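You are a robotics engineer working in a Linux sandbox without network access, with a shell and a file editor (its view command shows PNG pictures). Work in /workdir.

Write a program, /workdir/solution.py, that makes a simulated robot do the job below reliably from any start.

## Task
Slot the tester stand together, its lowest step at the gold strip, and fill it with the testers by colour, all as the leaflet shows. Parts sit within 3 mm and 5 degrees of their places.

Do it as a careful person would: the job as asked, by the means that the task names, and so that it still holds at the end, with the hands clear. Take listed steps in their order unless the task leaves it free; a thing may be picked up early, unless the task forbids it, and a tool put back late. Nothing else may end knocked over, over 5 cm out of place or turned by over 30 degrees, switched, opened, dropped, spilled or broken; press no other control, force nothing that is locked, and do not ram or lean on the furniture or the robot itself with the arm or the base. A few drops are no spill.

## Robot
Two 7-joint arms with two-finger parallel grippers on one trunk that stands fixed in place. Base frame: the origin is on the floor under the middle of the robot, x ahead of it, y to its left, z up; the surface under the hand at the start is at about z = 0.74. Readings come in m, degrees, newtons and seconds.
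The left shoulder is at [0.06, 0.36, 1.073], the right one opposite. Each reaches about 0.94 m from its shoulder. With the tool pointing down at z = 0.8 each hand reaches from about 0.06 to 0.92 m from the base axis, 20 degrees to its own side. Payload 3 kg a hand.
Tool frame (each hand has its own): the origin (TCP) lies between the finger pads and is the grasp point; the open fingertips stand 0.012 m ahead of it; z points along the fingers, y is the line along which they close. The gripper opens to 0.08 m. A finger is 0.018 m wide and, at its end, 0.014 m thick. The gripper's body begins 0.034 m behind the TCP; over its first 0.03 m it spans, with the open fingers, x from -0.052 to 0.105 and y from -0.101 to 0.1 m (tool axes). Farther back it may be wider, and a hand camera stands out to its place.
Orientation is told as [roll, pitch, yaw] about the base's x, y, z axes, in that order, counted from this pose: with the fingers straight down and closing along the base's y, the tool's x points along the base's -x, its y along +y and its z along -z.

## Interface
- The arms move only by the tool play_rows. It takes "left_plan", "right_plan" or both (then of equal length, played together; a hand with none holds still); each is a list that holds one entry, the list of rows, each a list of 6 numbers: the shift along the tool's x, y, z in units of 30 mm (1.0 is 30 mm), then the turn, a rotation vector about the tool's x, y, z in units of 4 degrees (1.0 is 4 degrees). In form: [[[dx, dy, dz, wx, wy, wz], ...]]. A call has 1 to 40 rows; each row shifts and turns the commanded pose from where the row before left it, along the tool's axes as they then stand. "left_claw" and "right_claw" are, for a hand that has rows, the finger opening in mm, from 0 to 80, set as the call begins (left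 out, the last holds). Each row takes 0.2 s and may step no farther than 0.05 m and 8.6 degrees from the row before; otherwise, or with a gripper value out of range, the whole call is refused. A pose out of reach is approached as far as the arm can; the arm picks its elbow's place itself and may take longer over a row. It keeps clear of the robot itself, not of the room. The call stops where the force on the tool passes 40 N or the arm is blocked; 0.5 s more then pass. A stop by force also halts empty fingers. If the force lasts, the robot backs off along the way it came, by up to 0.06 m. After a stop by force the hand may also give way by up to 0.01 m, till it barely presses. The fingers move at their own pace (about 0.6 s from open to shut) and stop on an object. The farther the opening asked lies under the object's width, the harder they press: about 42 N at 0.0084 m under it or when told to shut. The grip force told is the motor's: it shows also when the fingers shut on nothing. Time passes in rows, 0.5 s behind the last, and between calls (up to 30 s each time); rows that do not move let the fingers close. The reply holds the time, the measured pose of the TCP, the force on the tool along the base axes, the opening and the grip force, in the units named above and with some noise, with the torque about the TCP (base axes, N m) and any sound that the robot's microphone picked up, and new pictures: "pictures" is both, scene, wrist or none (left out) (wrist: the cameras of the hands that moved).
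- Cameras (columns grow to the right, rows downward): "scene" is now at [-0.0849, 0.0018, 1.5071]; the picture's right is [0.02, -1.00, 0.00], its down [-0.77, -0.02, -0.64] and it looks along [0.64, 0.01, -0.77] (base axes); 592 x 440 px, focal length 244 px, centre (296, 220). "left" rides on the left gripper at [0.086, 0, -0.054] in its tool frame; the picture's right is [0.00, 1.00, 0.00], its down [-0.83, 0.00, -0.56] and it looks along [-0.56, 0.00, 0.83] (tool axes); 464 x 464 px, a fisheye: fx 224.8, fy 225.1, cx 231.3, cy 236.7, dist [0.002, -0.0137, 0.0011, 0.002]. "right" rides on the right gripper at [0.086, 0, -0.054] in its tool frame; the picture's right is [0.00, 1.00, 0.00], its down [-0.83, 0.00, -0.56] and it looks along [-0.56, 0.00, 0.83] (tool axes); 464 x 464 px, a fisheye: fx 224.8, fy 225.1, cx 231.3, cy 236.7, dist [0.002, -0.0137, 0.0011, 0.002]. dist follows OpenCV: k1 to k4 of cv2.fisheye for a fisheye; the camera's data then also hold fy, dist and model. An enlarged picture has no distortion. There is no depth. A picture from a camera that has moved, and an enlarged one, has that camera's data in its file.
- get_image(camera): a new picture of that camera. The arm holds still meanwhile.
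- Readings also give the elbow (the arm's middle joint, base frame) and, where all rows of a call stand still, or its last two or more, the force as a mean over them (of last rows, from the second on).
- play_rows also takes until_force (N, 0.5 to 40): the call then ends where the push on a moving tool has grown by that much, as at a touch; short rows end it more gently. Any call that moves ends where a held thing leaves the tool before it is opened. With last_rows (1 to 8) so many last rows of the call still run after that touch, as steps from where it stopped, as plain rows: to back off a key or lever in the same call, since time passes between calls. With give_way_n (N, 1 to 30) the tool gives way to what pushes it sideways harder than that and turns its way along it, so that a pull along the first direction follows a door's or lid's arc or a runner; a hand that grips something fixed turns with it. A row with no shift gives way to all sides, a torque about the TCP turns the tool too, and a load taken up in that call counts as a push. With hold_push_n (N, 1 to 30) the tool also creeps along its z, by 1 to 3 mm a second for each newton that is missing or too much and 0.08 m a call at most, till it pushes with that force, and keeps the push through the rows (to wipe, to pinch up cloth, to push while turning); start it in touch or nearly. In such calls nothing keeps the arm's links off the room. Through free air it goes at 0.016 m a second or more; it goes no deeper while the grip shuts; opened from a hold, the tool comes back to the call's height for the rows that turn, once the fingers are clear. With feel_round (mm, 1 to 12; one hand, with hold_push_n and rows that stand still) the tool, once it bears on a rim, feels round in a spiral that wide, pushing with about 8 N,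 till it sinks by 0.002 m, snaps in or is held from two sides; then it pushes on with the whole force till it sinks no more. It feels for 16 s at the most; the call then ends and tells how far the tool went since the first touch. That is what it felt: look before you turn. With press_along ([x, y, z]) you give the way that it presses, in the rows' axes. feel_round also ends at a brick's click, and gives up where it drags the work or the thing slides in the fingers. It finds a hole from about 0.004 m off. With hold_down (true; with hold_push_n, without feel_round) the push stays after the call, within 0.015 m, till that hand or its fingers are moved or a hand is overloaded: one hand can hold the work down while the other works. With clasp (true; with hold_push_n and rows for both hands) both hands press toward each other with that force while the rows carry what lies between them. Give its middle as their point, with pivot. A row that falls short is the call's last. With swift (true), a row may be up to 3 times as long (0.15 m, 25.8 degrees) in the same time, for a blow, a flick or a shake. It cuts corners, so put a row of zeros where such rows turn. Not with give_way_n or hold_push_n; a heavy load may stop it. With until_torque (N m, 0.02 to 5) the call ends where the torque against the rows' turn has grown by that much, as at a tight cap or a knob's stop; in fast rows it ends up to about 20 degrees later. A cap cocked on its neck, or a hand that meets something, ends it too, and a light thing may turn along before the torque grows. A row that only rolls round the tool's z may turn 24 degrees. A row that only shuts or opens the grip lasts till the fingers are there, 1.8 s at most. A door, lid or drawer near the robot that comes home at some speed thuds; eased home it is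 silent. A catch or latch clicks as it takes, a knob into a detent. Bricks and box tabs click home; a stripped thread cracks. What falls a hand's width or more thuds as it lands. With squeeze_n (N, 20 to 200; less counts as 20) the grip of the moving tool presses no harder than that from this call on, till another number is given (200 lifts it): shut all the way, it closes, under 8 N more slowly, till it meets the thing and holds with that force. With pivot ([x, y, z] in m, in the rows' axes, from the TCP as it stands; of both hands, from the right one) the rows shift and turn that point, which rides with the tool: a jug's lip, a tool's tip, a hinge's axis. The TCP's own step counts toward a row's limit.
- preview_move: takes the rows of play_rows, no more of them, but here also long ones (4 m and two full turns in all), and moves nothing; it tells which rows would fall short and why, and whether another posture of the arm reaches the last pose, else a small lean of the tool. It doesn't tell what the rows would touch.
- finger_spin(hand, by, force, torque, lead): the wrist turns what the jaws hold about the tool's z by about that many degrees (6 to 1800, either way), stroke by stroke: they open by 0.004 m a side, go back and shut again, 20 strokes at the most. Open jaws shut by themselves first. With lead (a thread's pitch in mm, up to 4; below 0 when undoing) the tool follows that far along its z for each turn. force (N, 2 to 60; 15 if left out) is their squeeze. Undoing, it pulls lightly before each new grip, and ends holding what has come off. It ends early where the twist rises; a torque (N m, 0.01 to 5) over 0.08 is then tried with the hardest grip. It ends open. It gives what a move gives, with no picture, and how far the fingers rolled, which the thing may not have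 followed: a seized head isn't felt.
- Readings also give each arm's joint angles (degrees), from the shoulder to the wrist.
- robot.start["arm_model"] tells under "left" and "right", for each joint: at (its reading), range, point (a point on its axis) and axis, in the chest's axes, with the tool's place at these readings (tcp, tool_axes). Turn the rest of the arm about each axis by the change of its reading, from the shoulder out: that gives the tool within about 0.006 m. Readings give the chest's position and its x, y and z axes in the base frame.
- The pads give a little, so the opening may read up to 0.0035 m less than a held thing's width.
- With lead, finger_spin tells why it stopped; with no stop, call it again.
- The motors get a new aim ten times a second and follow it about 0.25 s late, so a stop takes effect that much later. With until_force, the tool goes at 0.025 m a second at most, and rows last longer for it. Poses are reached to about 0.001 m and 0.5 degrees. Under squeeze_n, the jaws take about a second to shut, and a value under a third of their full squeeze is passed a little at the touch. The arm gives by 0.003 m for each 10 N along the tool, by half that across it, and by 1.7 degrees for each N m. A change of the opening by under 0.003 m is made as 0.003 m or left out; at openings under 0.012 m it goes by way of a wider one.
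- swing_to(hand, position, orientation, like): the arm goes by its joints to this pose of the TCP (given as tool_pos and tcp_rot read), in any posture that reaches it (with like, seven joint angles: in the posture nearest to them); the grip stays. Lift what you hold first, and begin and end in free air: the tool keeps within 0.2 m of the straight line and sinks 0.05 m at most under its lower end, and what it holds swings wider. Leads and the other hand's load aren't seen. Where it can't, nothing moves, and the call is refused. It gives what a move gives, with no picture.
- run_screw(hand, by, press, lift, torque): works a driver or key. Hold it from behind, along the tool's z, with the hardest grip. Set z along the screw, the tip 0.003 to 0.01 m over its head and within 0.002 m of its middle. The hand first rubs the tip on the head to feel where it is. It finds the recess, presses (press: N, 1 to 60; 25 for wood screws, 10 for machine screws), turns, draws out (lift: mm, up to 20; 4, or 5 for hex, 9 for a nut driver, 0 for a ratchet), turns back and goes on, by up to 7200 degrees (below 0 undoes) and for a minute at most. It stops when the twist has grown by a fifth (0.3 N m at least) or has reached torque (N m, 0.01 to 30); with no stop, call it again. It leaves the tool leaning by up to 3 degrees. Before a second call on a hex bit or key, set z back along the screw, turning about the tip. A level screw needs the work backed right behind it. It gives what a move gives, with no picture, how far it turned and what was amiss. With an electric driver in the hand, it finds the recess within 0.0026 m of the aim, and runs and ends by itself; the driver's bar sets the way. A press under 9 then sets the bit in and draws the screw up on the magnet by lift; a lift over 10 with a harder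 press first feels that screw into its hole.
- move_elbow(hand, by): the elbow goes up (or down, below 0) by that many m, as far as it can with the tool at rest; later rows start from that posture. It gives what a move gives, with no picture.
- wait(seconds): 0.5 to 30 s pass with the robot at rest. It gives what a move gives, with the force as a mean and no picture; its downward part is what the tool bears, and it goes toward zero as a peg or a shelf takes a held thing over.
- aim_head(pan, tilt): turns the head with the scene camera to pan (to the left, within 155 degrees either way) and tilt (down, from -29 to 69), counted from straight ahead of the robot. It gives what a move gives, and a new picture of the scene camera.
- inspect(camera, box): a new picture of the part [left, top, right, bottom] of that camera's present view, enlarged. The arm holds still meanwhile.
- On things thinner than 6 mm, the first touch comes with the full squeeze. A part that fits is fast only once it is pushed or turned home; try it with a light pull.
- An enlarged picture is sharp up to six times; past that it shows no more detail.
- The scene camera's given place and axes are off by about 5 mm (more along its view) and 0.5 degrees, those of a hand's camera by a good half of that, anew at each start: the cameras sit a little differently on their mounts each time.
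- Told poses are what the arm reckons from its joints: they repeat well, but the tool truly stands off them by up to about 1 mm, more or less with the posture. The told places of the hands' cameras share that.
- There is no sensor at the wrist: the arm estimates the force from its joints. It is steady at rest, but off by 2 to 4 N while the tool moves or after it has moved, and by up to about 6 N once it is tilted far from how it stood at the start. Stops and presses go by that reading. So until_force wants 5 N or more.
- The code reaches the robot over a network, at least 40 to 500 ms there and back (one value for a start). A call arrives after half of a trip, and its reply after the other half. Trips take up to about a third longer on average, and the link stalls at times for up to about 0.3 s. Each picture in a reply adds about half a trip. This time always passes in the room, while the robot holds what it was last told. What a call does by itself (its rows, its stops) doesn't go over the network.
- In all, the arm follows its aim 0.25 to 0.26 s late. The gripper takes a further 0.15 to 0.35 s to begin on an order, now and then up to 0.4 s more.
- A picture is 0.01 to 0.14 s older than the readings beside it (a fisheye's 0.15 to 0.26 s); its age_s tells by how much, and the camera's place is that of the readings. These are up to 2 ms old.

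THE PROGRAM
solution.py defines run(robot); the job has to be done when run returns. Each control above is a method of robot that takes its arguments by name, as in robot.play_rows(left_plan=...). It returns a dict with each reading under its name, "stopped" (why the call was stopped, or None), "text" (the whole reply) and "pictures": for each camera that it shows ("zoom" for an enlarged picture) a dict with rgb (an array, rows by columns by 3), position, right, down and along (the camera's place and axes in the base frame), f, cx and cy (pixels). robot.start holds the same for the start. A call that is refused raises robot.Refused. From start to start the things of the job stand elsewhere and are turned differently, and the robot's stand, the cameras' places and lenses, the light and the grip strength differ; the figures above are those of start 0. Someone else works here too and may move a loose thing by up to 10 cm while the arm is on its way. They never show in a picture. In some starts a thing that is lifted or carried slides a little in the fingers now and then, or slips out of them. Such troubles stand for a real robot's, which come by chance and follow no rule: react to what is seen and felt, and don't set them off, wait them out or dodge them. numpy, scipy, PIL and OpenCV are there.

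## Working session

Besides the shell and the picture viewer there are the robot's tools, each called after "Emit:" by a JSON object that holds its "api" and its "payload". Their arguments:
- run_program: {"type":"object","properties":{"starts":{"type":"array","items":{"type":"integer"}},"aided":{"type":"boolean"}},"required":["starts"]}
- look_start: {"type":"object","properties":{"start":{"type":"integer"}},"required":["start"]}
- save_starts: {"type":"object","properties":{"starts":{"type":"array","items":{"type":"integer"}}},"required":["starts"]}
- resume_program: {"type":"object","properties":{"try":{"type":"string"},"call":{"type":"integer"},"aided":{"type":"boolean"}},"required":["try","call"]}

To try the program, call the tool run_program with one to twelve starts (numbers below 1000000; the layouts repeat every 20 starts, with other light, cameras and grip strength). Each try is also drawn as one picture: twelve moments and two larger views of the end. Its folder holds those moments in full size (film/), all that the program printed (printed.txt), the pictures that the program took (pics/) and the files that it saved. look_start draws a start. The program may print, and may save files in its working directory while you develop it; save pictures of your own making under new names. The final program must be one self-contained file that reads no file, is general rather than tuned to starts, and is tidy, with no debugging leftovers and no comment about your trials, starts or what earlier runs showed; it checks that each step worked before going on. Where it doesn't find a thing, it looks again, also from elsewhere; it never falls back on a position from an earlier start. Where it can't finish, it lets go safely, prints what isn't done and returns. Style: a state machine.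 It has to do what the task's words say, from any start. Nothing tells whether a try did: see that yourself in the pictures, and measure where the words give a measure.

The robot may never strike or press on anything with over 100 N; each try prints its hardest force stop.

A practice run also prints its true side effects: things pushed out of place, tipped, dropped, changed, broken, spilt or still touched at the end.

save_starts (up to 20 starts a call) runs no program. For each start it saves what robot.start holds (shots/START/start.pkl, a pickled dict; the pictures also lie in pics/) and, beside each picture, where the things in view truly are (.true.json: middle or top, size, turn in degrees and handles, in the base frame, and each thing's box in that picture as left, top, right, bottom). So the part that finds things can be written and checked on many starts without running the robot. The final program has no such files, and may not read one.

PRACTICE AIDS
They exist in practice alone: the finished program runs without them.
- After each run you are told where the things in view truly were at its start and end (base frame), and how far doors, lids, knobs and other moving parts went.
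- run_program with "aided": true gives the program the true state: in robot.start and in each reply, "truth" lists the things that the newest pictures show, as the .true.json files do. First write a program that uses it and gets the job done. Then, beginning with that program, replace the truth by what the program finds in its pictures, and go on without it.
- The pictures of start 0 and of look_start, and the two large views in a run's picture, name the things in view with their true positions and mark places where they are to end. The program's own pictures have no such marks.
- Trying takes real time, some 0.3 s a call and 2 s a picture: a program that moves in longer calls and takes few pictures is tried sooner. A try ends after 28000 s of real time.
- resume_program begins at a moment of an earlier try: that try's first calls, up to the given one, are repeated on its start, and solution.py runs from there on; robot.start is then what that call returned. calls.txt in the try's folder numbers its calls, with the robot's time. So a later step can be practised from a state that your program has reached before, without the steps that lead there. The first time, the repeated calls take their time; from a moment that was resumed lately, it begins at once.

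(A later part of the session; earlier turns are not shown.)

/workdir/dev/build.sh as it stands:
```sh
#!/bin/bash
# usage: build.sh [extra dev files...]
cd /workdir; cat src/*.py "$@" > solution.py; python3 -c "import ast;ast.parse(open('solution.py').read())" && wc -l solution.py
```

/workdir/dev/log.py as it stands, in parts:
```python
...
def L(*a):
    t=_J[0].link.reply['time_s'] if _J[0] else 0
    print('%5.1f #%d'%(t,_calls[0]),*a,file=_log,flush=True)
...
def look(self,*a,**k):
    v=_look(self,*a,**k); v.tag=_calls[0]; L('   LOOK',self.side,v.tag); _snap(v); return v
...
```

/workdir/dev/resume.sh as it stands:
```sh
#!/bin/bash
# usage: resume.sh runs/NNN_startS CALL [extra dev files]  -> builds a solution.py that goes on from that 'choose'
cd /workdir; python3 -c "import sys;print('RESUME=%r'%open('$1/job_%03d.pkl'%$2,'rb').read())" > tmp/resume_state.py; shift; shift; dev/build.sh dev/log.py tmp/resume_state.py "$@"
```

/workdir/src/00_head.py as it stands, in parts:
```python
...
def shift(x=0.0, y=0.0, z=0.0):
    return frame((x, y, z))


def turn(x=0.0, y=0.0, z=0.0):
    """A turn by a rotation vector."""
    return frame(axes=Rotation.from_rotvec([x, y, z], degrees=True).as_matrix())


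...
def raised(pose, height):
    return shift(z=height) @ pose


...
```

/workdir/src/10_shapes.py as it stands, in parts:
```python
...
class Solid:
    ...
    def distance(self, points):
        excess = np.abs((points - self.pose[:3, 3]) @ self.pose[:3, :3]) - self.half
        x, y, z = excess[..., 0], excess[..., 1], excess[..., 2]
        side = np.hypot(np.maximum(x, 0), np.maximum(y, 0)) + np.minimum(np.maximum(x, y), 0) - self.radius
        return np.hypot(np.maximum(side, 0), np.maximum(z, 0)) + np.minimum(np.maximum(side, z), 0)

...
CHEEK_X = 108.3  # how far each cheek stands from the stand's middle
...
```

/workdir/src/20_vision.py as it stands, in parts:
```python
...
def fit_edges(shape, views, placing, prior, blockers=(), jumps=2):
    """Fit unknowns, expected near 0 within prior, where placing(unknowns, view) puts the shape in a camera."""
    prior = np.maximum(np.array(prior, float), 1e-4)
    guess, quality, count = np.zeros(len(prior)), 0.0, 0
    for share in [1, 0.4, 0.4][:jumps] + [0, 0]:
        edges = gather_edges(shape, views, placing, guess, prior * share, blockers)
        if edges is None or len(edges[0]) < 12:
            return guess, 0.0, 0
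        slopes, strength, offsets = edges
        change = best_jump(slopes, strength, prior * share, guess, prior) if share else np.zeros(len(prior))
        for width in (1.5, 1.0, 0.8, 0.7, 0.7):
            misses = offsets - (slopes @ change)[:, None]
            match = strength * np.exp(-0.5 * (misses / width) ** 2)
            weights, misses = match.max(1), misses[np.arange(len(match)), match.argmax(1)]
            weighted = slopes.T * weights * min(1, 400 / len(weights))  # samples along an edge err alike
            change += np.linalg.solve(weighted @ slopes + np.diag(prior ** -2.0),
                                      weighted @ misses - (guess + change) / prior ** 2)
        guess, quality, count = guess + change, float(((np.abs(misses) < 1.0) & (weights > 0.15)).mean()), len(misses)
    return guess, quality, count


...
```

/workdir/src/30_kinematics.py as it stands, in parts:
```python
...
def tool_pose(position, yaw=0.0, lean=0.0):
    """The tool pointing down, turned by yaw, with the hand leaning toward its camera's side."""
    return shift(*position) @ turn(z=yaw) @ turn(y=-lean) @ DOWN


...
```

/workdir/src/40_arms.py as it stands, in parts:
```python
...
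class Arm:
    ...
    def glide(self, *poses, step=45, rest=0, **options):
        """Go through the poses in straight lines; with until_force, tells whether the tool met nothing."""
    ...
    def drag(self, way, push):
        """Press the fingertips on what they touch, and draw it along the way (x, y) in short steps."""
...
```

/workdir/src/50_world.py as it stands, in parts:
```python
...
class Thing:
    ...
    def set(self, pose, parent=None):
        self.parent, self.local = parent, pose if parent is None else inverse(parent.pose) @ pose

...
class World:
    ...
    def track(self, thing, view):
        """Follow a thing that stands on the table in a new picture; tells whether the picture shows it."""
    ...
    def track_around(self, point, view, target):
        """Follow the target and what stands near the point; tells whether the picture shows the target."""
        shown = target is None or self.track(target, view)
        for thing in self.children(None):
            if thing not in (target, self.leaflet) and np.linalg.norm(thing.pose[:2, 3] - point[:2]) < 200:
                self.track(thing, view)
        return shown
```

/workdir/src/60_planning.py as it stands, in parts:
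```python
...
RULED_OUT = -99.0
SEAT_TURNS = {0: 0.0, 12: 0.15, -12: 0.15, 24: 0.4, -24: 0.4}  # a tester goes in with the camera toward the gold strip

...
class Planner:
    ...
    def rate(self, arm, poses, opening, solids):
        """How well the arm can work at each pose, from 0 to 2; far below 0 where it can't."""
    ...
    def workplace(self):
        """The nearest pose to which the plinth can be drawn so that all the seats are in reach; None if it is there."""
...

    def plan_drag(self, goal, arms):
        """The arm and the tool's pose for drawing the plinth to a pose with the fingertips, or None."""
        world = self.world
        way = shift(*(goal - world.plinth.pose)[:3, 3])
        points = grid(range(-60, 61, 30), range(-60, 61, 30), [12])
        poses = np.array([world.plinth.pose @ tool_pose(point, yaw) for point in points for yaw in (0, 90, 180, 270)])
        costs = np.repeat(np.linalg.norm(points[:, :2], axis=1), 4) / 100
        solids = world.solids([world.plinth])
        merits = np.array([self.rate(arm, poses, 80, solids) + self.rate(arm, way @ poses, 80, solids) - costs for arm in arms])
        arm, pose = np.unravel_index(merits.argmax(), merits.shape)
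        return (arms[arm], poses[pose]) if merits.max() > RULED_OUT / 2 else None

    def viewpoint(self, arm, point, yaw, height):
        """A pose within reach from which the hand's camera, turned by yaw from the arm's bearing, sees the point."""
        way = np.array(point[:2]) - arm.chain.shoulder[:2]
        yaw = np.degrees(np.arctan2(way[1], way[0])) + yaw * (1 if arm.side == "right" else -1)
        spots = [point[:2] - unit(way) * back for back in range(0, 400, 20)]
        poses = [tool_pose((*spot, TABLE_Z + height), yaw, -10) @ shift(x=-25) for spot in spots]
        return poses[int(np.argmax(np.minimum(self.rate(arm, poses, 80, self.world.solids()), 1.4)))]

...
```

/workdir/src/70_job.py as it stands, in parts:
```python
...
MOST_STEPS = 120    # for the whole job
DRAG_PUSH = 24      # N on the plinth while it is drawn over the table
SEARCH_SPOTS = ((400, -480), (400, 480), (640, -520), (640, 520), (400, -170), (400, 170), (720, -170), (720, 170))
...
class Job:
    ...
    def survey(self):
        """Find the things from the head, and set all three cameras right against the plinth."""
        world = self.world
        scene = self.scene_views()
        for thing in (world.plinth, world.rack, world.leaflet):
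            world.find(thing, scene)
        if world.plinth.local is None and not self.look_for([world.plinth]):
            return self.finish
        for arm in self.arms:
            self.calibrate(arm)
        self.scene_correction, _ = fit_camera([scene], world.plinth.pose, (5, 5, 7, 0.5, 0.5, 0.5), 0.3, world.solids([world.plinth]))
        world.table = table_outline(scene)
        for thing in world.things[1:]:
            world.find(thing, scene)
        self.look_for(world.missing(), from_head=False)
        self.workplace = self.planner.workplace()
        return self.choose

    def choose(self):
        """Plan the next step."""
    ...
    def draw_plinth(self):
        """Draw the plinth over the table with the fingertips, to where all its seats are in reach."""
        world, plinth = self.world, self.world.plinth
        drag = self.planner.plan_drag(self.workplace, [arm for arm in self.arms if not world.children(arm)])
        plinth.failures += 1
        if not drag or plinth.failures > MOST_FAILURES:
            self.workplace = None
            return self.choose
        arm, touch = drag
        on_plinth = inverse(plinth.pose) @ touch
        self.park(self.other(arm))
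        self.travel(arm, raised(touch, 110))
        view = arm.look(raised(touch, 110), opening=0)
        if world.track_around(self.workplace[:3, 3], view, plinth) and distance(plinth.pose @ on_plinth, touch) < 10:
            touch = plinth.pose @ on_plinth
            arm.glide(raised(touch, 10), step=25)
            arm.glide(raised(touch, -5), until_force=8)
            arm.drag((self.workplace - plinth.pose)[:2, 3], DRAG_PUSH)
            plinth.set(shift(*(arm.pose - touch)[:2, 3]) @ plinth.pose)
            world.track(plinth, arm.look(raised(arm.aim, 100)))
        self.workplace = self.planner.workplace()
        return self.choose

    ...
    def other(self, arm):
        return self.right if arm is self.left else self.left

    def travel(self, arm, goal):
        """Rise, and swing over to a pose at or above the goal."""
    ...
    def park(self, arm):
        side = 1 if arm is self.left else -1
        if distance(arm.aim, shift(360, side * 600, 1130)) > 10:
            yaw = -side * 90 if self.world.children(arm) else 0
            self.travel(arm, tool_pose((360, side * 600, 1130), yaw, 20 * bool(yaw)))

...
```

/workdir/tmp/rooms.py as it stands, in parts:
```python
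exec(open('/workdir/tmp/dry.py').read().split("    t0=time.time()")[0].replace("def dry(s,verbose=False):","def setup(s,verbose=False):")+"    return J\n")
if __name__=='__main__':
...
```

```bash
cd /workdir; cat > tmp/ed.py <<'E'
def sub(f,a,b):
    f='/workdir/'+f; s=open(f).read(); assert s.count(a)>=1,(f,a); open(f,'w').write(s.replace(a,b))
def between(f,a,b,new):
    f='/workdir/'+f; s=open(f).read(); i=s.index(a); j=s.index(b,i) if b else len(s); open(f,'w').write(s[:i]+new+s[j:])
H,S,V,F,K,A,W,P,J=['src/'+n+'.py' for n in('00_head','10_shapes','20_vision','25_finding','30_kinematics','40_arms','50_world','60_planning','70_job')]
D='dev/log.py'
E
python3 - <<'E'
exec(open('/workdir/tmp/ed.py').read())
between(P,'    def plan_drag','    def viewpoint','''    def plan_drag(self, goal, arms):
        """The arm and the tool's pose on the plinth for drawing it to a pose by one of its slots, or None."""
        plinth = self.world.plinth
        hooks = np.array([shift(x, y) @ turn(z=yaw) @ HOOK for x in (-CHEEK_X, CHEEK_X) for y in (-15, 5, 25) for yaw in (0, 180)])
        solids = self.world.solids([plinth])
        merits = np.array([sum(self.rate(arm, base @ hooks, 80, solids) for base in (plinth.pose, goal)) for arm in arms])
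        arm, hook = np.unravel_index(merits.argmax(), merits.shape)
        return (arms[arm], hooks[hook]) if merits.max() > RULED_OUT / 2 else None

''')
sub(P,'SEAT_TURNS =','HOOK = tool_pose((1.7, 0, -4.7), 0, -35) @ shift(9, 0, -12)  # the open fingertips with their edges in a slot\nSEAT_TURNS =')
between(J,'        arm, touch = drag','        self.workplace = self.planner.workplace()\n        return self.choose\n\n    def take','''        arm, hook = drag
        hover = raised(plinth.pose @ hook, 110)
        self.park(self.other(arm))
        self.travel(arm, hover)
        view = arm.look(hover, opening=80)
        if world.track_around(self.workplace[:3, 3], view, plinth) and distance(raised(plinth.pose @ hook, 110), hover) < 10:
            arm.glide(raised(plinth.pose @ hook, 12), step=25, rest=1)
            arm.glide(raised(plinth.pose @ hook, -3), until_force=8)
            arm.drag((self.workplace - plinth.pose)[:2, 3], DRAG_PUSH)
            plinth.set(shift(*(arm.pose - plinth.pose @ hook)[:2, 3]) @ plinth.pose)
            world.track(plinth, arm.look(raised(arm.aim, 100)))
''')
sub(J,'DRAG_PUSH = 24','DRAG_PUSH = 14')
sub(J,'with the fingertips, to where','by one of its slots, to where')
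# directional quality
sub(V,'''        guess, quality, count = guess + change, float(((np.abs(misses) < 1.0) & (weights > 0.15)).mean()), len(misses)
    return guess, quality, count''','''        guess, matched = guess + change, (np.abs(misses) < 1.0) & (weights > 0.15)
    telling = slopes[:, :2] ** 2 + 1e-9  # a shape that is off along one way still matches the edges that run that way
    return guess, float(min(matched.mean(), 0.2 + (matched @ telling / telling.sum(0)).min())), len(matched)''')
sub(V,"guess, quality, count = np.zeros(len(prior)), 0.0, 0","guess = np.zeros(len(prior))")
E
cat > dev/exp3.py <<'E'

def dev_setup(J):
    def stop(): L('stop'); return None
    J.take=stop
E
ls runs/016_start89/job_* runs/016_start81/job_* | head -30 | tr '\n' ' '; dev/resume.sh runs/016_start89 48 dev/exp3.py
```

```text
runs/016_start81/job_019.pkl runs/016_start81/job_032.pkl runs/016_start81/job_046.pkl runs/016_start81/job_049.pkl runs/016_start81/job_064.pkl runs/016_start81/job_080.pkl runs/016_start81/job_096.pkl runs/016_start81/job_103.pkl runs/016_start81/job_114.pkl runs/016_start81/job_130.pkl runs/016_start81/job_143.pkl runs/016_start81/job_158.pkl runs/016_start81/job_167.pkl runs/016_start81/job_183.pkl runs/016_start81/job_199.pkl runs/016_start81/job_209.pkl runs/016_start81/job_225.pkl runs/016_start81/job_240.pkl runs/016_start81/job_255.pkl runs/016_start81/job_258.pkl runs/016_start81/job_259.pkl runs/016_start81/job_260.pkl runs/016_start81/job_261.pkl runs/016_start81/job_262.pkl runs/016_start81/job_263.pkl runs/016_start81/job_264.pkl runs/016_start81/job_265.pkl runs/016_start81/job_266.pkl runs/016_start81/job_267.pkl runs/016_start81/job_268.pkl 1785 solution.py
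```

Emit:
{"api": "resume_program", "payload": {"try": "016_start89", "call": 48}}

```text
start 89: the program ran to its end; ended at 141 s after 23 calls; force stops 0; side effects: none; picture: runs/017_start89/film.png
truly, at the start (base frame, m): stand plinth middle [0.808, 0.091, 0.753], turned -180.0 degrees; stepped cheek middle [0.716, -0.075, 0.82], turned 4.0 degrees; stepped cheek middle [0.72, -0.125, 0.82], turned 4.0 degrees; cross brace middle [0.724, -0.175, 0.766], turned 4.0 degrees; header sign middle [0.727, -0.225, 0.801], turned 4.0 degrees; tester pot middle [0.516, 0.09, 0.76], turned -132.0 degrees; tester pot middle [0.487, 0.006, 0.76], turned 178.0 degrees; tester pot middle [0.443, -0.285, 0.76], turned -24.0 degrees; pot shelf middle [0.695, 0.413, 0.746], turned -179.0 degrees; tester dropper middle [0.483, 0.214, 0.784], turned -97.0 degrees; tester dropper middle [0.499, -0.166, 0.784], turned -85.0 degrees; tester dropper middle [0.603, 0.026, 0.784], turned 42.0 degrees; tester dropper middle [0.429, -0.185, 0.784], turned -3.0 degrees; bottle shelf middle [0.697, 0.323, 0.746], turned 2.0 degrees; tester spray middle [0.425, 0.384, 0.784], turned -59.0 degrees; tester spray middle [0.438, -0.101, 0.784], turned 62.0 degrees
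truly, at the end (base frame, m): stand plinth middle [0.73, 0.106, 0.753], turned -180.0 degrees; stepped cheek middle [0.716, -0.075, 0.82], turned 4.0 degrees; stepped cheek middle [0.72, -0.125, 0.82], turned 4.0 degrees; cross brace middle [0.724, -0.175, 0.766], turned 4.0 degrees; header sign middle [0.727, -0.225, 0.801], turned 4.0 degrees; tester pot middle [0.516, 0.09, 0.76], turned -132.0 degrees; tester pot middle [0.487, 0.006, 0.76], turned 178.0 degrees; tester pot middle [0.443, -0.285, 0.76], turned -24.0 degrees; pot shelf middle [0.695, 0.413, 0.746], turned -179.0 degrees; tester dropper middle [0.483, 0.214, 0.784], turned -97.0 degrees; tester dropper middle [0.499, -0.166, 0.784], turned -85.0 degrees; tester dropper middle [0.419, 0.125, 0.784], turned -108.0 degrees; tester dropper middle [0.429, -0.185, 0.784], turned -3.0 degrees; bottle shelf middle [0.697, 0.323, 0.746], turned 2.0 degrees; tester spray middle [0.425, 0.384, 0.784], turned -59.0 degrees; tester spray middle [0.438, -0.101, 0.784], turned 62.0 degrees
```

```bash
cd /workdir; cat runs/017_*/log.txt | cut -c1-150; dev/resume.sh runs/016_start81 32 dev/exp3.py
```

```text
104.3 #48 STATE choose
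104.3 #48 STATE draw_plinth
108.5 #49     swing l 0  [ 359.7  599.9 1130.2] [0.1 0.1 0.3] F [0.7 0.8 0. ] gap 26.2  
111.2 #50     swing r 0  [ 676.9 -417.3 1066.2] [-14.6  12.9  81.5] F [-0.8 -1.7  0.2] gap 26.5  
113.2 #51     swing r 0  [698.3  83.4 886. ] [  0.  35. 180.] F [ 0.  -1.9 -1.4] gap 26.5  
115.9 #52     play_ r 3 {'right_claw': 80.0} [699.3  83.7 886. ] [   0.3   35.  -179.5] F [ 0.6 -2.3 -0.4] gap 80.0  
115.9 #52    LOOK right 52
115.9 #52       fit group1 pr 5.0 d [ 0.1 -1.7 -0.   0.  -0.   0.3] q 0.99 529
115.9 #52       fit group1 pr 5.0 d [-0.7 -0.7 -0.  -0.  -0.   0.4] q 0.98 359
118.0 #53     play_ r 5  [698.8  85.6 788.4] [   0.2   35.1 -179.5] F [ 1.3 -2.1 -1.4] gap 80.0  
119.6 #54     play_ r 1 {'until_force': 8} [699.4  86.  777. ] [  -0.1   35.3 -179.7] F [ 2.  -1.5 -0.3] gap 80.0 STOP the force on the tool changed b
120.8 #55     play_ r 3  [699.4  86.  776.8] [  -0.1   35.4 -179.7] F [-0.5 -3.9  6.7] gap 80.0  
122.0 #56     play_ r 3  [699.4  86.  776.8] [  -0.1   35.5 -179.7] F [-1.4 -4.9 10.3] gap 80.0  
123.2 #57     play_ r 3  [698.9  86.1 776.8] [  -0.1   35.8 -179.8] F [13.9 -4.6 10.1] gap 80.0  
124.4 #58     play_ r 3  [692.   89.4 778.4] [ -0.3  35.9 179.9] F [13.3 -5.9 14.3] gap 79.8  
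125.6 #59     play_ r 3  [686.7  92.4 779.6] [ -0.5  35.9 179.8] F [14.3 -6.1 14.1] gap 79.8  
126.8 #60     play_ r 3  [680.   96.9 780.1] [ -0.3  36.  179.8] F [16.3 -6.2 14.7] gap 80.0  
128.0 #61     play_ r 3  [671.6 101.2 780.2] [  -0.2   36.2 -180. ] F [15.6 -5.  15. ] gap 80.0  
129.2 #62     play_ r 3  [663.8 104.4 779.4] [  -0.3   35.9 -179.9] F [15.4 -3.9 13.5] gap 80.0  
130.4 #63     play_ r 3  [658.6 107.  780.4] [ -0.2  36.  180. ] F [16.5 -5.9 15.4] gap 80.0  
131.6 #64     play_ r 3  [650.6 111.  779.5] [  -0.2   35.9 -179.9] F [14.4 -6.5 15.7] gap 80.0  
132.8 #65     play_ r 3  [642.9 114.9 780. ] [  -0.3   35.9 -179.9] F [16.5 -4.6 14.3] gap 80.0  
134.0 #66     play_ r 3  [636.7 118.2 780.1] [  -0.1   36.  -179.8] F [17.  -4.  14.7] gap 80.0  
135.2 #67     play_ r 3  [628.3 122.4 780. ] [   0.1   36.  -179.4] F [13.9 -5.6 14.2] gap 80.0  
136.4 #68     play_ r 3  [622.3 125.2 780.2] [   0.    35.9 -179.5] F [15.5 -5.  13.2] gap 79.8  
137.6 #69     play_ r 3  [618.8 126.8 780. ] [  -0.1   35.8 -179.7] F [11.4 -7.8 14.1] gap 79.5  
139.4 #70     play_ r 6  [617.8 125.5 800.5] [   0.    35.5 -179.6] F [ 0.4 -2.  -0.7] gap 80.0  
141.0 #71     play_ r 5  [617.8 125.1 900.8] [  -0.1   35.5 -179.7] F [ 1.1 -1.6 -0.7] gap 80.0  
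141.0 #71    LOOK right 71
141.0 #71       fit group1 pr 5.0 d [-2.2 14.6 -0.   0.   0.   0.1] q 0.65 533
141.0 #71 STATE choose
141.0 #71 stop
1785 solution.py
```

Emit:
{"api": "resume_program", "payload": {"try": "016_start81", "call": 32}}

```text
start 81: the program ran to its end; ended at 98 s after 17 calls; force stops 0; side effects: none; picture: runs/018_start81/film.png
truly, at the start (base frame, m): stand plinth middle [0.722, 0.112, 0.753], turned -92.0 degrees; stepped cheek middle [0.706, -0.13, 0.82], turned 16.0 degrees; stepped cheek middle [0.719, -0.178, 0.82], turned 16.0 degrees; cross brace middle [0.733, -0.226, 0.766], turned 16.0 degrees; header sign middle [0.747, -0.274, 0.801], turned 16.0 degrees; tester pot middle [0.528, 0.037, 0.76], turned -57.0 degrees; tester pot middle [0.433, 0.261, 0.76], turned 125.0 degrees; tester pot middle [0.461, -0.334, 0.76], turned -69.0 degrees; pot shelf middle [0.695, 0.416, 0.746], turned 1.0 degrees; tester dropper middle [0.779, 0.581, 0.784], turned -26.0 degrees; tester dropper middle [0.5, -0.138, 0.784], turned -74.0 degrees; tester dropper middle [0.473, -0.027, 0.784], turned -34.0 degrees; tester dropper middle [0.423, 0.359, 0.784], turned 79.0 degrees; bottle shelf middle [0.691, 0.312, 0.746], turned 2.0 degrees; tester spray middle [0.614, 0.581, 0.784], turned 174.0 degrees; tester spray middle [0.441, -0.208, 0.784], turned -9.0 degrees
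truly, at the end (base frame, m): stand plinth middle [0.67, 0.092, 0.753], turned -92.0 degrees; stepped cheek middle [0.706, -0.13, 0.82], turned 16.0 degrees; stepped cheek middle [0.719, -0.178, 0.82], turned 16.0 degrees; cross brace middle [0.733, -0.226, 0.766], turned 16.0 degrees; header sign middle [0.747, -0.274, 0.801], turned 16.0 degrees; tester pot middle [0.444, 0.1, 0.76], turned -147.0 degrees; tester pot middle [0.433, 0.261, 0.76], turned 125.0 degrees; tester pot middle [0.461, -0.334, 0.76], turned -69.0 degrees; pot shelf middle [0.695, 0.416, 0.746], turned 1.0 degrees; tester dropper middle [0.779, 0.581, 0.784], turned -26.0 degrees; tester dropper middle [0.5, -0.138, 0.784], turned -74.0 degrees; tester dropper middle [0.473, -0.027, 0.784], turned -34.0 degrees; tester dropper middle [0.423, 0.359, 0.784], turned 79.0 degrees; bottle shelf middle [0.691, 0.312, 0.746], turned 2.0 degrees; tester spray middle [0.614, 0.581, 0.784], turned 174.0 degrees; tester spray middle [0.441, -0.208, 0.784], turned -9.0 degrees
```

```bash
cd /workdir; cat runs/018_*/log.txt | cut -c1-150
```

```text
 71.8 #32 STATE choose
 71.8 #32 STATE draw_plinth
 74.4 #33     swing r 0  [ 588.3 -336.  1010.6] [-12.2  -8.2  -4.5] F [ 0.2  2.7 -0.8] gap 47.2  
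 76.7 #34     swing r 0  [ 360.2 -600.  1130.2] [-0.3 -0.1  0. ] F [0.5 1.6 0.7] gap 47.2  
 79.7 #35     swing l 0  [710.2 219.1 886.4] [ -0.1  35.2 -92. ] F [0.6 0.9 0.1] gap 80.0  
 80.9 #36     play_ l 3 {'left_claw': 80.0} [710.2 219.2 886.4] [ -0.1  35.1 -91.9] F [0.6 0.9 0.2] gap 80.0  
 80.9 #36    LOOK left 36
 80.9 #36       fit group1 pr 5.0 d [-1.1 -0.2  0.   0.   0.  -0.4] q 0.97 258
 82.8 #37     play_ l 5  [710.6 220.8 788.5] [ -0.1  35.1 -91.9] F [0.4 0.2 1.4] gap 80.0  
 84.0 #38     play_ l 1 {'until_force': 8} [711.5 220.  776.7] [  0.1  35.2 -91.8] F [-2.2  1.3  8.7] gap 79.7  
 85.2 #39     play_ l 3  [711.6 219.9 776.7] [  0.1  35.2 -91.8] F [-1.4  2.3 11. ] gap 80.0  
 86.5 #40     play_ l 3  [706.5 219.9 776.8] [  0.1  35.3 -91.8] F [ 8.2  6.1 10.8] gap 79.6  
 87.7 #41     play_ l 3  [701.6 219.  776.6] [  0.2  35.4 -91.6] F [14.3  8.8 11.8] gap 78.9  
 88.9 #42     play_ l 3  [694.3 212.8 776.6] [  0.1  35.2 -91.6] F [15.7  3.2 12.1] gap 78.7  
 90.1 #43     play_ l 3  [686.2 210.2 776.5] [  0.1  35.1 -91.4] F [15.1  1.7 12. ] gap 78.5  
 91.4 #44     play_ l 3  [679.2 208.1 776.9] [  0.1  35.1 -91.3] F [16.   2.4 13.7] gap 78.7  
 92.6 #45     play_ l 3  [667.9 203.1 776.6] [  0.1  35.1 -91.4] F [ 6.   1.4 15.2] gap 79.2  
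 93.8 #46     play_ l 3  [661.1 200.7 776.5] [  0.1  35.  -91.6] F [ 9.6  0.8 14.7] gap 79.0  
 95.1 #47     play_ l 3  [653.8 199.8 776.8] [  0.1  35.1 -91.7] F [ 9.2  1.3 15.6] gap 79.0  
 96.7 #48     play_ l 5  [652.8 200.  793.7] [  0.1  35.1 -92.1] F [ 1.5  1.5 -0.8] gap 80.0  
 98.3 #49     play_ l 5  [652.4 200.6 893.9] [  0.1  35.1 -92.1] F [ 1.1 -0.2  0.8] gap 80.0  
 98.3 #49    LOOK left 49
 98.3 #49       fit group1 pr 5.0 d [-0.8  7.1  0.   0.   0.   0.4] q 0.99 283
 98.3 #49 STATE choose
 98.3 #49 stop
```

```bash
cd /workdir; wc -l src/*.py; ls dev tmp runs | head -120
```

```text
   99 src/00_head.py
  228 src/10_shapes.py
  237 src/20_vision.py
  125 src/25_finding.py
   85 src/30_kinematics.py
  118 src/40_arms.py
  224 src/50_world.py
  197 src/60_planning.py
  355 src/70_job.py
 1668 total
dev:
build.sh
dbg.py
exp1.py
exp2.py
exp3.py
lib0.py
log.py
mont.py
ortho.py
resume.sh
stop1.py
sum.sh
truth.py

runs:
002_start1
003_start0
004_start0
005_start0
006_start0
007_start0
008_start20
008_start21
008_start22
008_start23
008_start24
008_start25
008_start26
008_start27
008_start28
008_start29
009_start0
010_start40
010_start43
010_start46
010_start49
011_start42
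011_start44
012_start60
012_start61
012_start62
012_start63
013_start60
013_start61
013_start62
013_start63
014_start61
015_start61
016_start81
016_start84
016_start85
016_start89
017_start89
018_start81

tmp:
a.png
b.png
cal.py
cal2.py
cal3.py
crop.py
d1.txt
d2.txt
dry.py
ed.py
find.py
leaf.py
m.jpg
m.py
m0.png
m1.png
m2.py
mont.py
o.py
prof.py
prof2.py
reach.py
resume_state.py
rooms.py
t1.py
```

```bash
cd /workdir; cat src/00_head.py src/10_shapes.py
```

```text
"""Slot the tester stand together and fill it with the testers, as its leaflet shows.

The job runs as a state machine (class Job). Things are found by their colours and then measured by
fitting their edges in the pictures; each one is measured again in the fingers and in its seat.
Lengths are in millimetres and angles in degrees; a pose is a 4 x 4 matrix in the base frame.
"""
from dataclasses import dataclass
from functools import cache, cached_property

import cv2
import numpy as np
from scipy.optimize import least_squares
from scipy.spatial import cKDTree
from scipy.spatial.transform import Rotation

TABLE_Z = 740.0


# ---------------------------------------------------------------------------------------------------
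# Poses
# ---------------------------------------------------------------------------------------------------

def frame(position=(0, 0, 0), axes=None):
    pose = np.eye(4)
    pose[:3, 3] = position
    if axes is not None:
        pose[:3, :3] = axes
    return pose


def shift(x=0.0, y=0.0, z=0.0):
    return frame((x, y, z))


def turn(x=0.0, y=0.0, z=0.0):
    """A turn by a rotation vector."""
    return frame(axes=Rotation.from_rotvec([x, y, z], degrees=True).as_matrix())


def nudge(change):
    """The pose for six numbers: a shift and a rotation vector."""
    return shift(*change[:3]) @ turn(*change[3:6])


def change_of(pose):
    """The six numbers of a pose; the reverse of nudge."""
    return np.r_[pose[:3, 3], Rotation.from_matrix(pose[:3, :3]).as_rotvec(degrees=True)]


def inverse(pose):
    return frame(-pose[:3, :3].T @ pose[:3, 3], pose[:3, :3].T)


def apply(pose, points):
    return np.asarray(points, float) @ pose[:3, :3].T + pose[:3, 3]


def yaw_of(pose):
    """How far a pose is turned about the vertical, judged by its y axis."""
    return np.degrees(np.arctan2(-pose[0, 1], pose[1, 1]))


def tilt_of(pose):
    return np.degrees(np.arccos(np.clip(pose[2, 2], -1, 1)))


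def raised(pose, height):
    return shift(z=height) @ pose


def distance(a, b):
    return float(np.linalg.norm(a[:3, 3] - b[:3, 3]))


def angle_between(a, b):
    return float(np.linalg.norm(change_of(inverse(a) @ b)[3:]))


def unit(vectors):
    vectors = np.asarray(vectors, float)
    return vectors / np.maximum(np.linalg.norm(vectors, axis=-1, keepdims=True), 1e-9)


def grid(*axes):
    return np.stack(np.meshgrid(*axes, indexing="ij"), -1).reshape(-1, len(axes))


def slab(x0, x1, y0, y1, z, step=22):
    return grid(*[np.linspace(a, b, int((b - a) / step) + 1) for a, b in ((x0, x1), (y0, y1))], [z])


def circle(radius, count=24, centre=(0, 0)):
    angles = np.arange(count) * 2 * np.pi / count
    return np.c_[np.cos(angles), np.sin(angles)] * radius + centre


def rectangle(x0, x1, y0, y1):
    return np.array([(x0, y0), (x1, y0), (x1, y1), (x0, y1)], float)


# ---------------------------------------------------------------------------------------------------
# Shapes: edges for the cameras, solids for hiding and for keeping clear
# ---------------------------------------------------------------------------------------------------

@dataclass
class Solid:
    """A box, its upright edges rounded by radius (a cylinder where it has no width of its own)."""
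    pose: np.ndarray
    half: np.ndarray
    radius: float = 0.0

    def moved(self, pose):
        return Solid(pose @ self.pose, self.half, self.radius)

    @property
    def extent(self):
        return self.half + (self.radius, self.radius, 0)

    def distance(self, points):
        excess = np.abs((points - self.pose[:3, 3]) @ self.pose[:3, :3]) - self.half
        x, y, z = excess[..., 0], excess[..., 1], excess[..., 2]
        side = np.hypot(np.maximum(x, 0), np.maximum(y, 0)) + np.minimum(np.maximum(x, y), 0) - self.radius
        return np.hypot(np.maximum(side, 0), np.maximum(z, 0)) + np.minimum(np.maximum(side, z), 0)

    def hides(self, eye, points, grow=0.0):
        """Which of the points lie behind this solid as seen from eye."""
        start = (eye - self.pose[:3, 3]) @ self.pose[:3, :3]
        ray = (points - eye) @ self.pose[:3, :3]
        ray = np.where(np.abs(ray) < 1e-9, 1e-9, ray)
        near, far = (-self.extent - grow - start) / ray, (self.extent + grow - start) / ray
        enter, leave = np.minimum(near, far).max(-1), np.maximum(near, far).min(-1)
        return (enter < leave) & (enter < 1) & (leave > 0)

    def skin(self, step):
        """Points all over the surface."""
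        points = grid(*[np.linspace(-e, e, int(np.ceil(2 * e / step)) + 1) for e in self.extent])
        points = points[(np.abs(points) > self.extent - 1e-6).any(1)]
        if self.radius:
            points[:, :2] *= np.minimum(1, self.radius / np.maximum(np.hypot(*points[:, :2].T), 1e-6))[:, None]
        return apply(self.pose, points)


def box(x0, x1, y0, y1, z0, z1):
    low, high = np.array([x0, y0, z0], float), np.array([x1, y1, z1], float)
    return Solid(frame((low + high) / 2), np.abs(high - low) / 2)


def cylinder(radius, z0, z1):
    return Solid(shift(z=(z0 + z1) / 2), np.array([0, 0, abs(z1 - z0) / 2]), radius)


def moved(solids, pose):
    return [solid.moved(pose) for solid in solids]


def clearance(points, solids):
    """The least distance from each set of points (last axis but one) to the solids."""
    least = np.full(points.shape[:-2], 200.0)
    low, high = points.reshape(-1, 3).min(0), points.reshape(-1, 3).max(0)
    for solid in solids:
        reach = np.abs(solid.pose[:3, :3]) @ solid.extent + 60
        if (solid.pose[:3, 3] > low - reach).all() and (solid.pose[:3, 3] < high + reach).all():
            least = np.minimum(least, solid.distance(points).min(-1))
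    return least


class Shape:
    """A flat-faced part. Each edge sample is a point, a tangent and the normals of its two faces."""

    def __init__(self, solids=()):
        self.solids = list(solids)
        self.samples = np.zeros((0, 4, 3))

    def line(self, a, b, face, other_face, step=4.0, least=1):
        a, b = np.array(a, float), np.array(b, float)
        count = max(least, int(np.linalg.norm(b - a) / step))
        shares = (np.arange(count) + 1) / (count + 1) if least > 1 else (np.arange(count) + 0.5) / count
        rows = [(a + share * (b - a), unit(b - a), face, other_face) for share in shares]
        self.samples = np.concatenate([self.samples, np.array(rows, float)])

    def prism(self, outline, low, high, upright=False):
        """An anticlockwise outline in x, y drawn out along z, or (upright) one in x, z drawn out along y."""
        order = [0, 2, 1] if upright else [0, 1, 2]
        outline = np.array(outline, float)
        sides = np.roll(outline, -1, 0) - outline
        normals = np.c_[unit(sides[:, ::-1] * (1, -1)), np.zeros(len(sides))][:, order]
        axis = np.eye(3)[2][order]
        for i, (corner, side) in enumerate(zip(outline, sides)):
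            ends = [np.r_[corner, level][order] for level in (low, high)]
            self.line(*ends, normals[i - 1], normals[i], step=3.0, least=4)
            if np.hypot(*side) > 4:
                for end, face in zip(ends, (-axis, axis)):
                    self.line(end, end + np.r_[side, 0][order], normals[i], face)
        return self

    def rim(self, outline, z, up=1):
        """The outline of an opening or an inlay in a level face."""
        for a, b in zip(outline, np.roll(outline, -1, 0)):
            self.line((*a, z), (*b, z), (0, 0, up), (0, 0, up), step=3.0)
        return self

    def add(self, other, pose):
        samples = other.samples @ pose[:3, :3].T
        samples[:, 0] += pose[:3, 3]
        self.samples = np.concatenate([self.samples, samples])
        self.solids += moved(other.solids, pose)
        return self

    def edges(self, eye):
        """Points and tangents of the edges that show from eye."""
        points, tangents = self.samples[:, 0], self.samples[:, 1]
        facing = np.einsum("nk,nfk->nf", unit(eye - points), self.samples[:, 2:])
        grazing = (facing.min(1) > 0) & (facing.min(1) < 0.06)
        seen = (facing.max(1) > 0.01) & ~grazing
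        for solid in self.solids:
            seen &= ~solid.hides(eye, points + 0.3 * self.samples[:, 2:].sum(1), grow=-0.1)
        return points[seen], tangents[seen]

    @cached_property
    def skin(self):
        return np.concatenate([solid.skin(10) for solid in self.solids])


class Turned(Shape):
    """A round part, by its outline of (radius, z) from the foot up; its colour changes at the heights in bands."""

    def __init__(self, outline, bands, solids):
        super().__init__(solids)
        self.outline, self.bands = np.array(outline, float), bands
        self.radius, self.height = self.outline.max(0)

    def edges(self, eye):
        corners, sides = self.outline[:-1], np.diff(self.outline, axis=0)
        bearing, span = np.arctan2(eye[1], eye[0]), np.hypot(*eye[:2])
        slant = sides[:, 1] * corners[:, 0] + sides[:, 0] * (eye[2] - corners[:, 1])
        limbs = np.arccos(np.clip(slant / np.maximum(sides[:, 1] * span, 1e-6), -1, 1))  # how far round each side shows
        samples = [(0, 0, 0, 0, 0, 0)]  # radius, z and angle, and the tangent outward, upward and round
        for index, (corner, side, limb) in enumerate(zip(corners, sides, limbs)):
            count = int(np.hypot(*side) / 2.5 + 0.3) * (0.2 < limb < np.pi - 0.2)
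            samples += [(*(corner + side * (k + 0.5) / count), way * limb, *unit(side), 0) for k in range(count) for way in (-1, 1)]
            first, last = sorted((limbs[index - 1], limb))
            first = 0.0 if corner[1] in self.bands else first
            count = int((last - first) * corner[0] / 1.5 + 0.5)
            samples += [(*corner, way * (first + (last - first) * (k + 0.5) / count), 0, 0, 1) for k in range(count) for way in (-1, 1)]
        radius, z, angle, outward, upward, around = np.array(samples[1:]).T
        cos, sin = np.cos(bearing + angle), np.sin(bearing + angle)
        points = np.c_[radius * cos, radius * sin, z]
        tangents = np.c_[outward * cos - around * sin, outward * sin + around * cos, upward]
        rays = points[:, None] + unit(eye - points)[:, None] * np.arange(1, 90, 1.5)[:, None]
        inside = np.interp(rays[..., 2], self.outline[:, 1], self.outline[:, 0]) - np.hypot(rays[..., 0], rays[..., 1])
        seen = inside.max(1) < 0.2
        return points[seen], tangents[seen]


CHAMFER = 1.5
CHEEK_X = 108.3  # how far each cheek stands from the stand's middle
STEPS = ((-73, 20), (-15, 52), (43, 84))  # middle and height of the cheek's steps


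def tab(middle, width, foot, height):
    """The outline of a chamfered tab, from right to left."""
    right, left, top, ease = middle + width / 2, middle - width / 2, foot + height, CHAMFER
    return [(right, foot), (right, top - ease), (right - ease, top), (left + ease, top), (left, top - ease), (left, foot)]


def notch(middle, width, mouth, depth):
    """The outline of a notch with a chamfered mouth, from right to left; it opens upward if depth > 0."""
    right, left, ease = middle + width / 2, middle - width / 2, np.sign(depth) * CHAMFER
    return [(right + CHAMFER, mouth), (right, mouth - ease), (right, mouth - depth),
            (left, mouth - depth), (left, mouth - ease), (left - CHAMFER, mouth)]


def make_cheek():
    """x runs from the low front to the post at the back; z = 0 is the shoulder above the tenon."""
    outline = [(-102, 0), (-80, 0), (-80, -12.5), (-78.5, -14), (78.5, -14), (80, -12.5), (80, 0), (102, 0), (102, 135)]
    outline += notch(87, 7, 135, 22) + [(72, 135)]
    solids = [box(-80, 80, -4.5, 4.5, -14, 0), box(72, 102, -4.5, 4.5, 0, 135)]
    for middle, height in STEPS[::-1]:
        outline += [(middle + 29, height)] + (notch(5, 7, height, 20) if height == 52 else [])
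        outline += tab(middle, 20, height, 12) + [(middle - 29, height)]
        solids += [box(middle - 29, middle + 29, -4.5, 4.5, 0, height),
                   box(middle - 10, middle + 10, -4.5, 4.5, height, height + 11)]
    return Shape(solids).prism(outline, -4.5, 4.5, upright=True)


def make_board(height, notch_depth):
    """The brace or the sign, standing on its notched edge."""
    outline = [(-125, 0)] + notch(-CHEEK_X, 10, 0, -notch_depth)[::-1] + notch(CHEEK_X, 10, 0, -notch_depth)[::-1]
    outline += [(125, 0), (125, height), (-125, height)]
    return Shape([box(-125, 125, -3, 3, 0, height)]).prism(outline, -3, 3, upright=True)


def make_shelf(pockets, radius):
    shape = Shape([box(-125, 125, -27, 27, 0, 12)]).prism(rectangle(-125, 125, -27, 27), 0, 12)
    for x in (-CHEEK_X, CHEEK_X):
        hole = rectangle(x - 5, x + 5, -10.5, 10.5)
        shape.rim(hole, 12).rim(hole, 0, up=-1)
    for x in pockets:
        shape.rim(circle(radius, 32, (x, 0)), 12)
    return shape


def make_plinth():
    """z = 0 is the top; the gold strip runs along the front, at -y."""
    shape = Shape([box(-135, 135, -112, 112, -26, 0)]).prism(rectangle(-135, 135, -112, 112), -26, 0)
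    for x in (-CHEEK_X, CHEEK_X):
        shape.rim(rectangle(x - 5, x + 5, -75.5, 85.5), 0)
    shape.rim(rectangle(-90, 90, -110, -100), 0)
    x, y, z = shape.samples[:, 0].T
    shape.samples = shape.samples[(y > -111) | (abs(x) > 94) | (z < -1)]  # the strip outshines the edge beside it
    return shape


BOTTLE_POCKETS, POT_POCKETS = (-75, -25, 25, 75), (-64.1, 0, 64.1)
PLINTH, CHEEK, BRACE, SIGN = make_plinth(), make_cheek(), make_board(40, 20), make_board(110, 14)
BOTTLE_SHELF, POT_SHELF = make_shelf(BOTTLE_POCKETS, 14.85), make_shelf(POT_POCKETS, 21)
BOTTLE = [(0, 0), (13.1, 0), (13.8, 0.7), (13.8, 51.5), (9.5, 57), (9.5, 58)]
SPRAY = Turned(BOTTLE + [(9.5, 69.2), (9.6, 87), (8.6, 88), (0, 88)], (58, 69.2), [cylinder(14, 0, 55), cylinder(9.5, 55, 88)])
DROPPER = Turned(BOTTLE + [(9.5, 70), (5.1, 70), (5.1, 77), (5.8, 84), (5.2, 88.3), (2.5, 89.2), (0, 89.2)], (58, 70),
                 [cylinder(14, 0, 55), cylinder(9.5, 55, 70), cylinder(6, 70, 89)])
POT = Turned([(0, 0), (18.7, 0), (20.2, 1.5), (20.2, 40), (19.2, 41), (0, 41)], (), [cylinder(20, 0, 41)])
RACK = Shape([box(-135, 135, -95, 95, -20, 0)]).prism(rectangle(-135, 135, -95, 95), -20, 0)
RACK_SLOTS = ((CHEEK, shift(y=75)), (CHEEK, shift(y=25)), (BRACE, shift(0, -25, -14)), (SIGN, shift(0, -75, -14)))

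LEAFLET_FACE = turn(y=30)
LEAFLET = Shape([box(0, 195, -212, 212, 0, 4)])
LEAFLET.add(Shape([box(0, 4, -212, 212, 0, 304)]).prism(rectangle(0, 4, -212, 212), 0, 304), LEAFLET_FACE)
```

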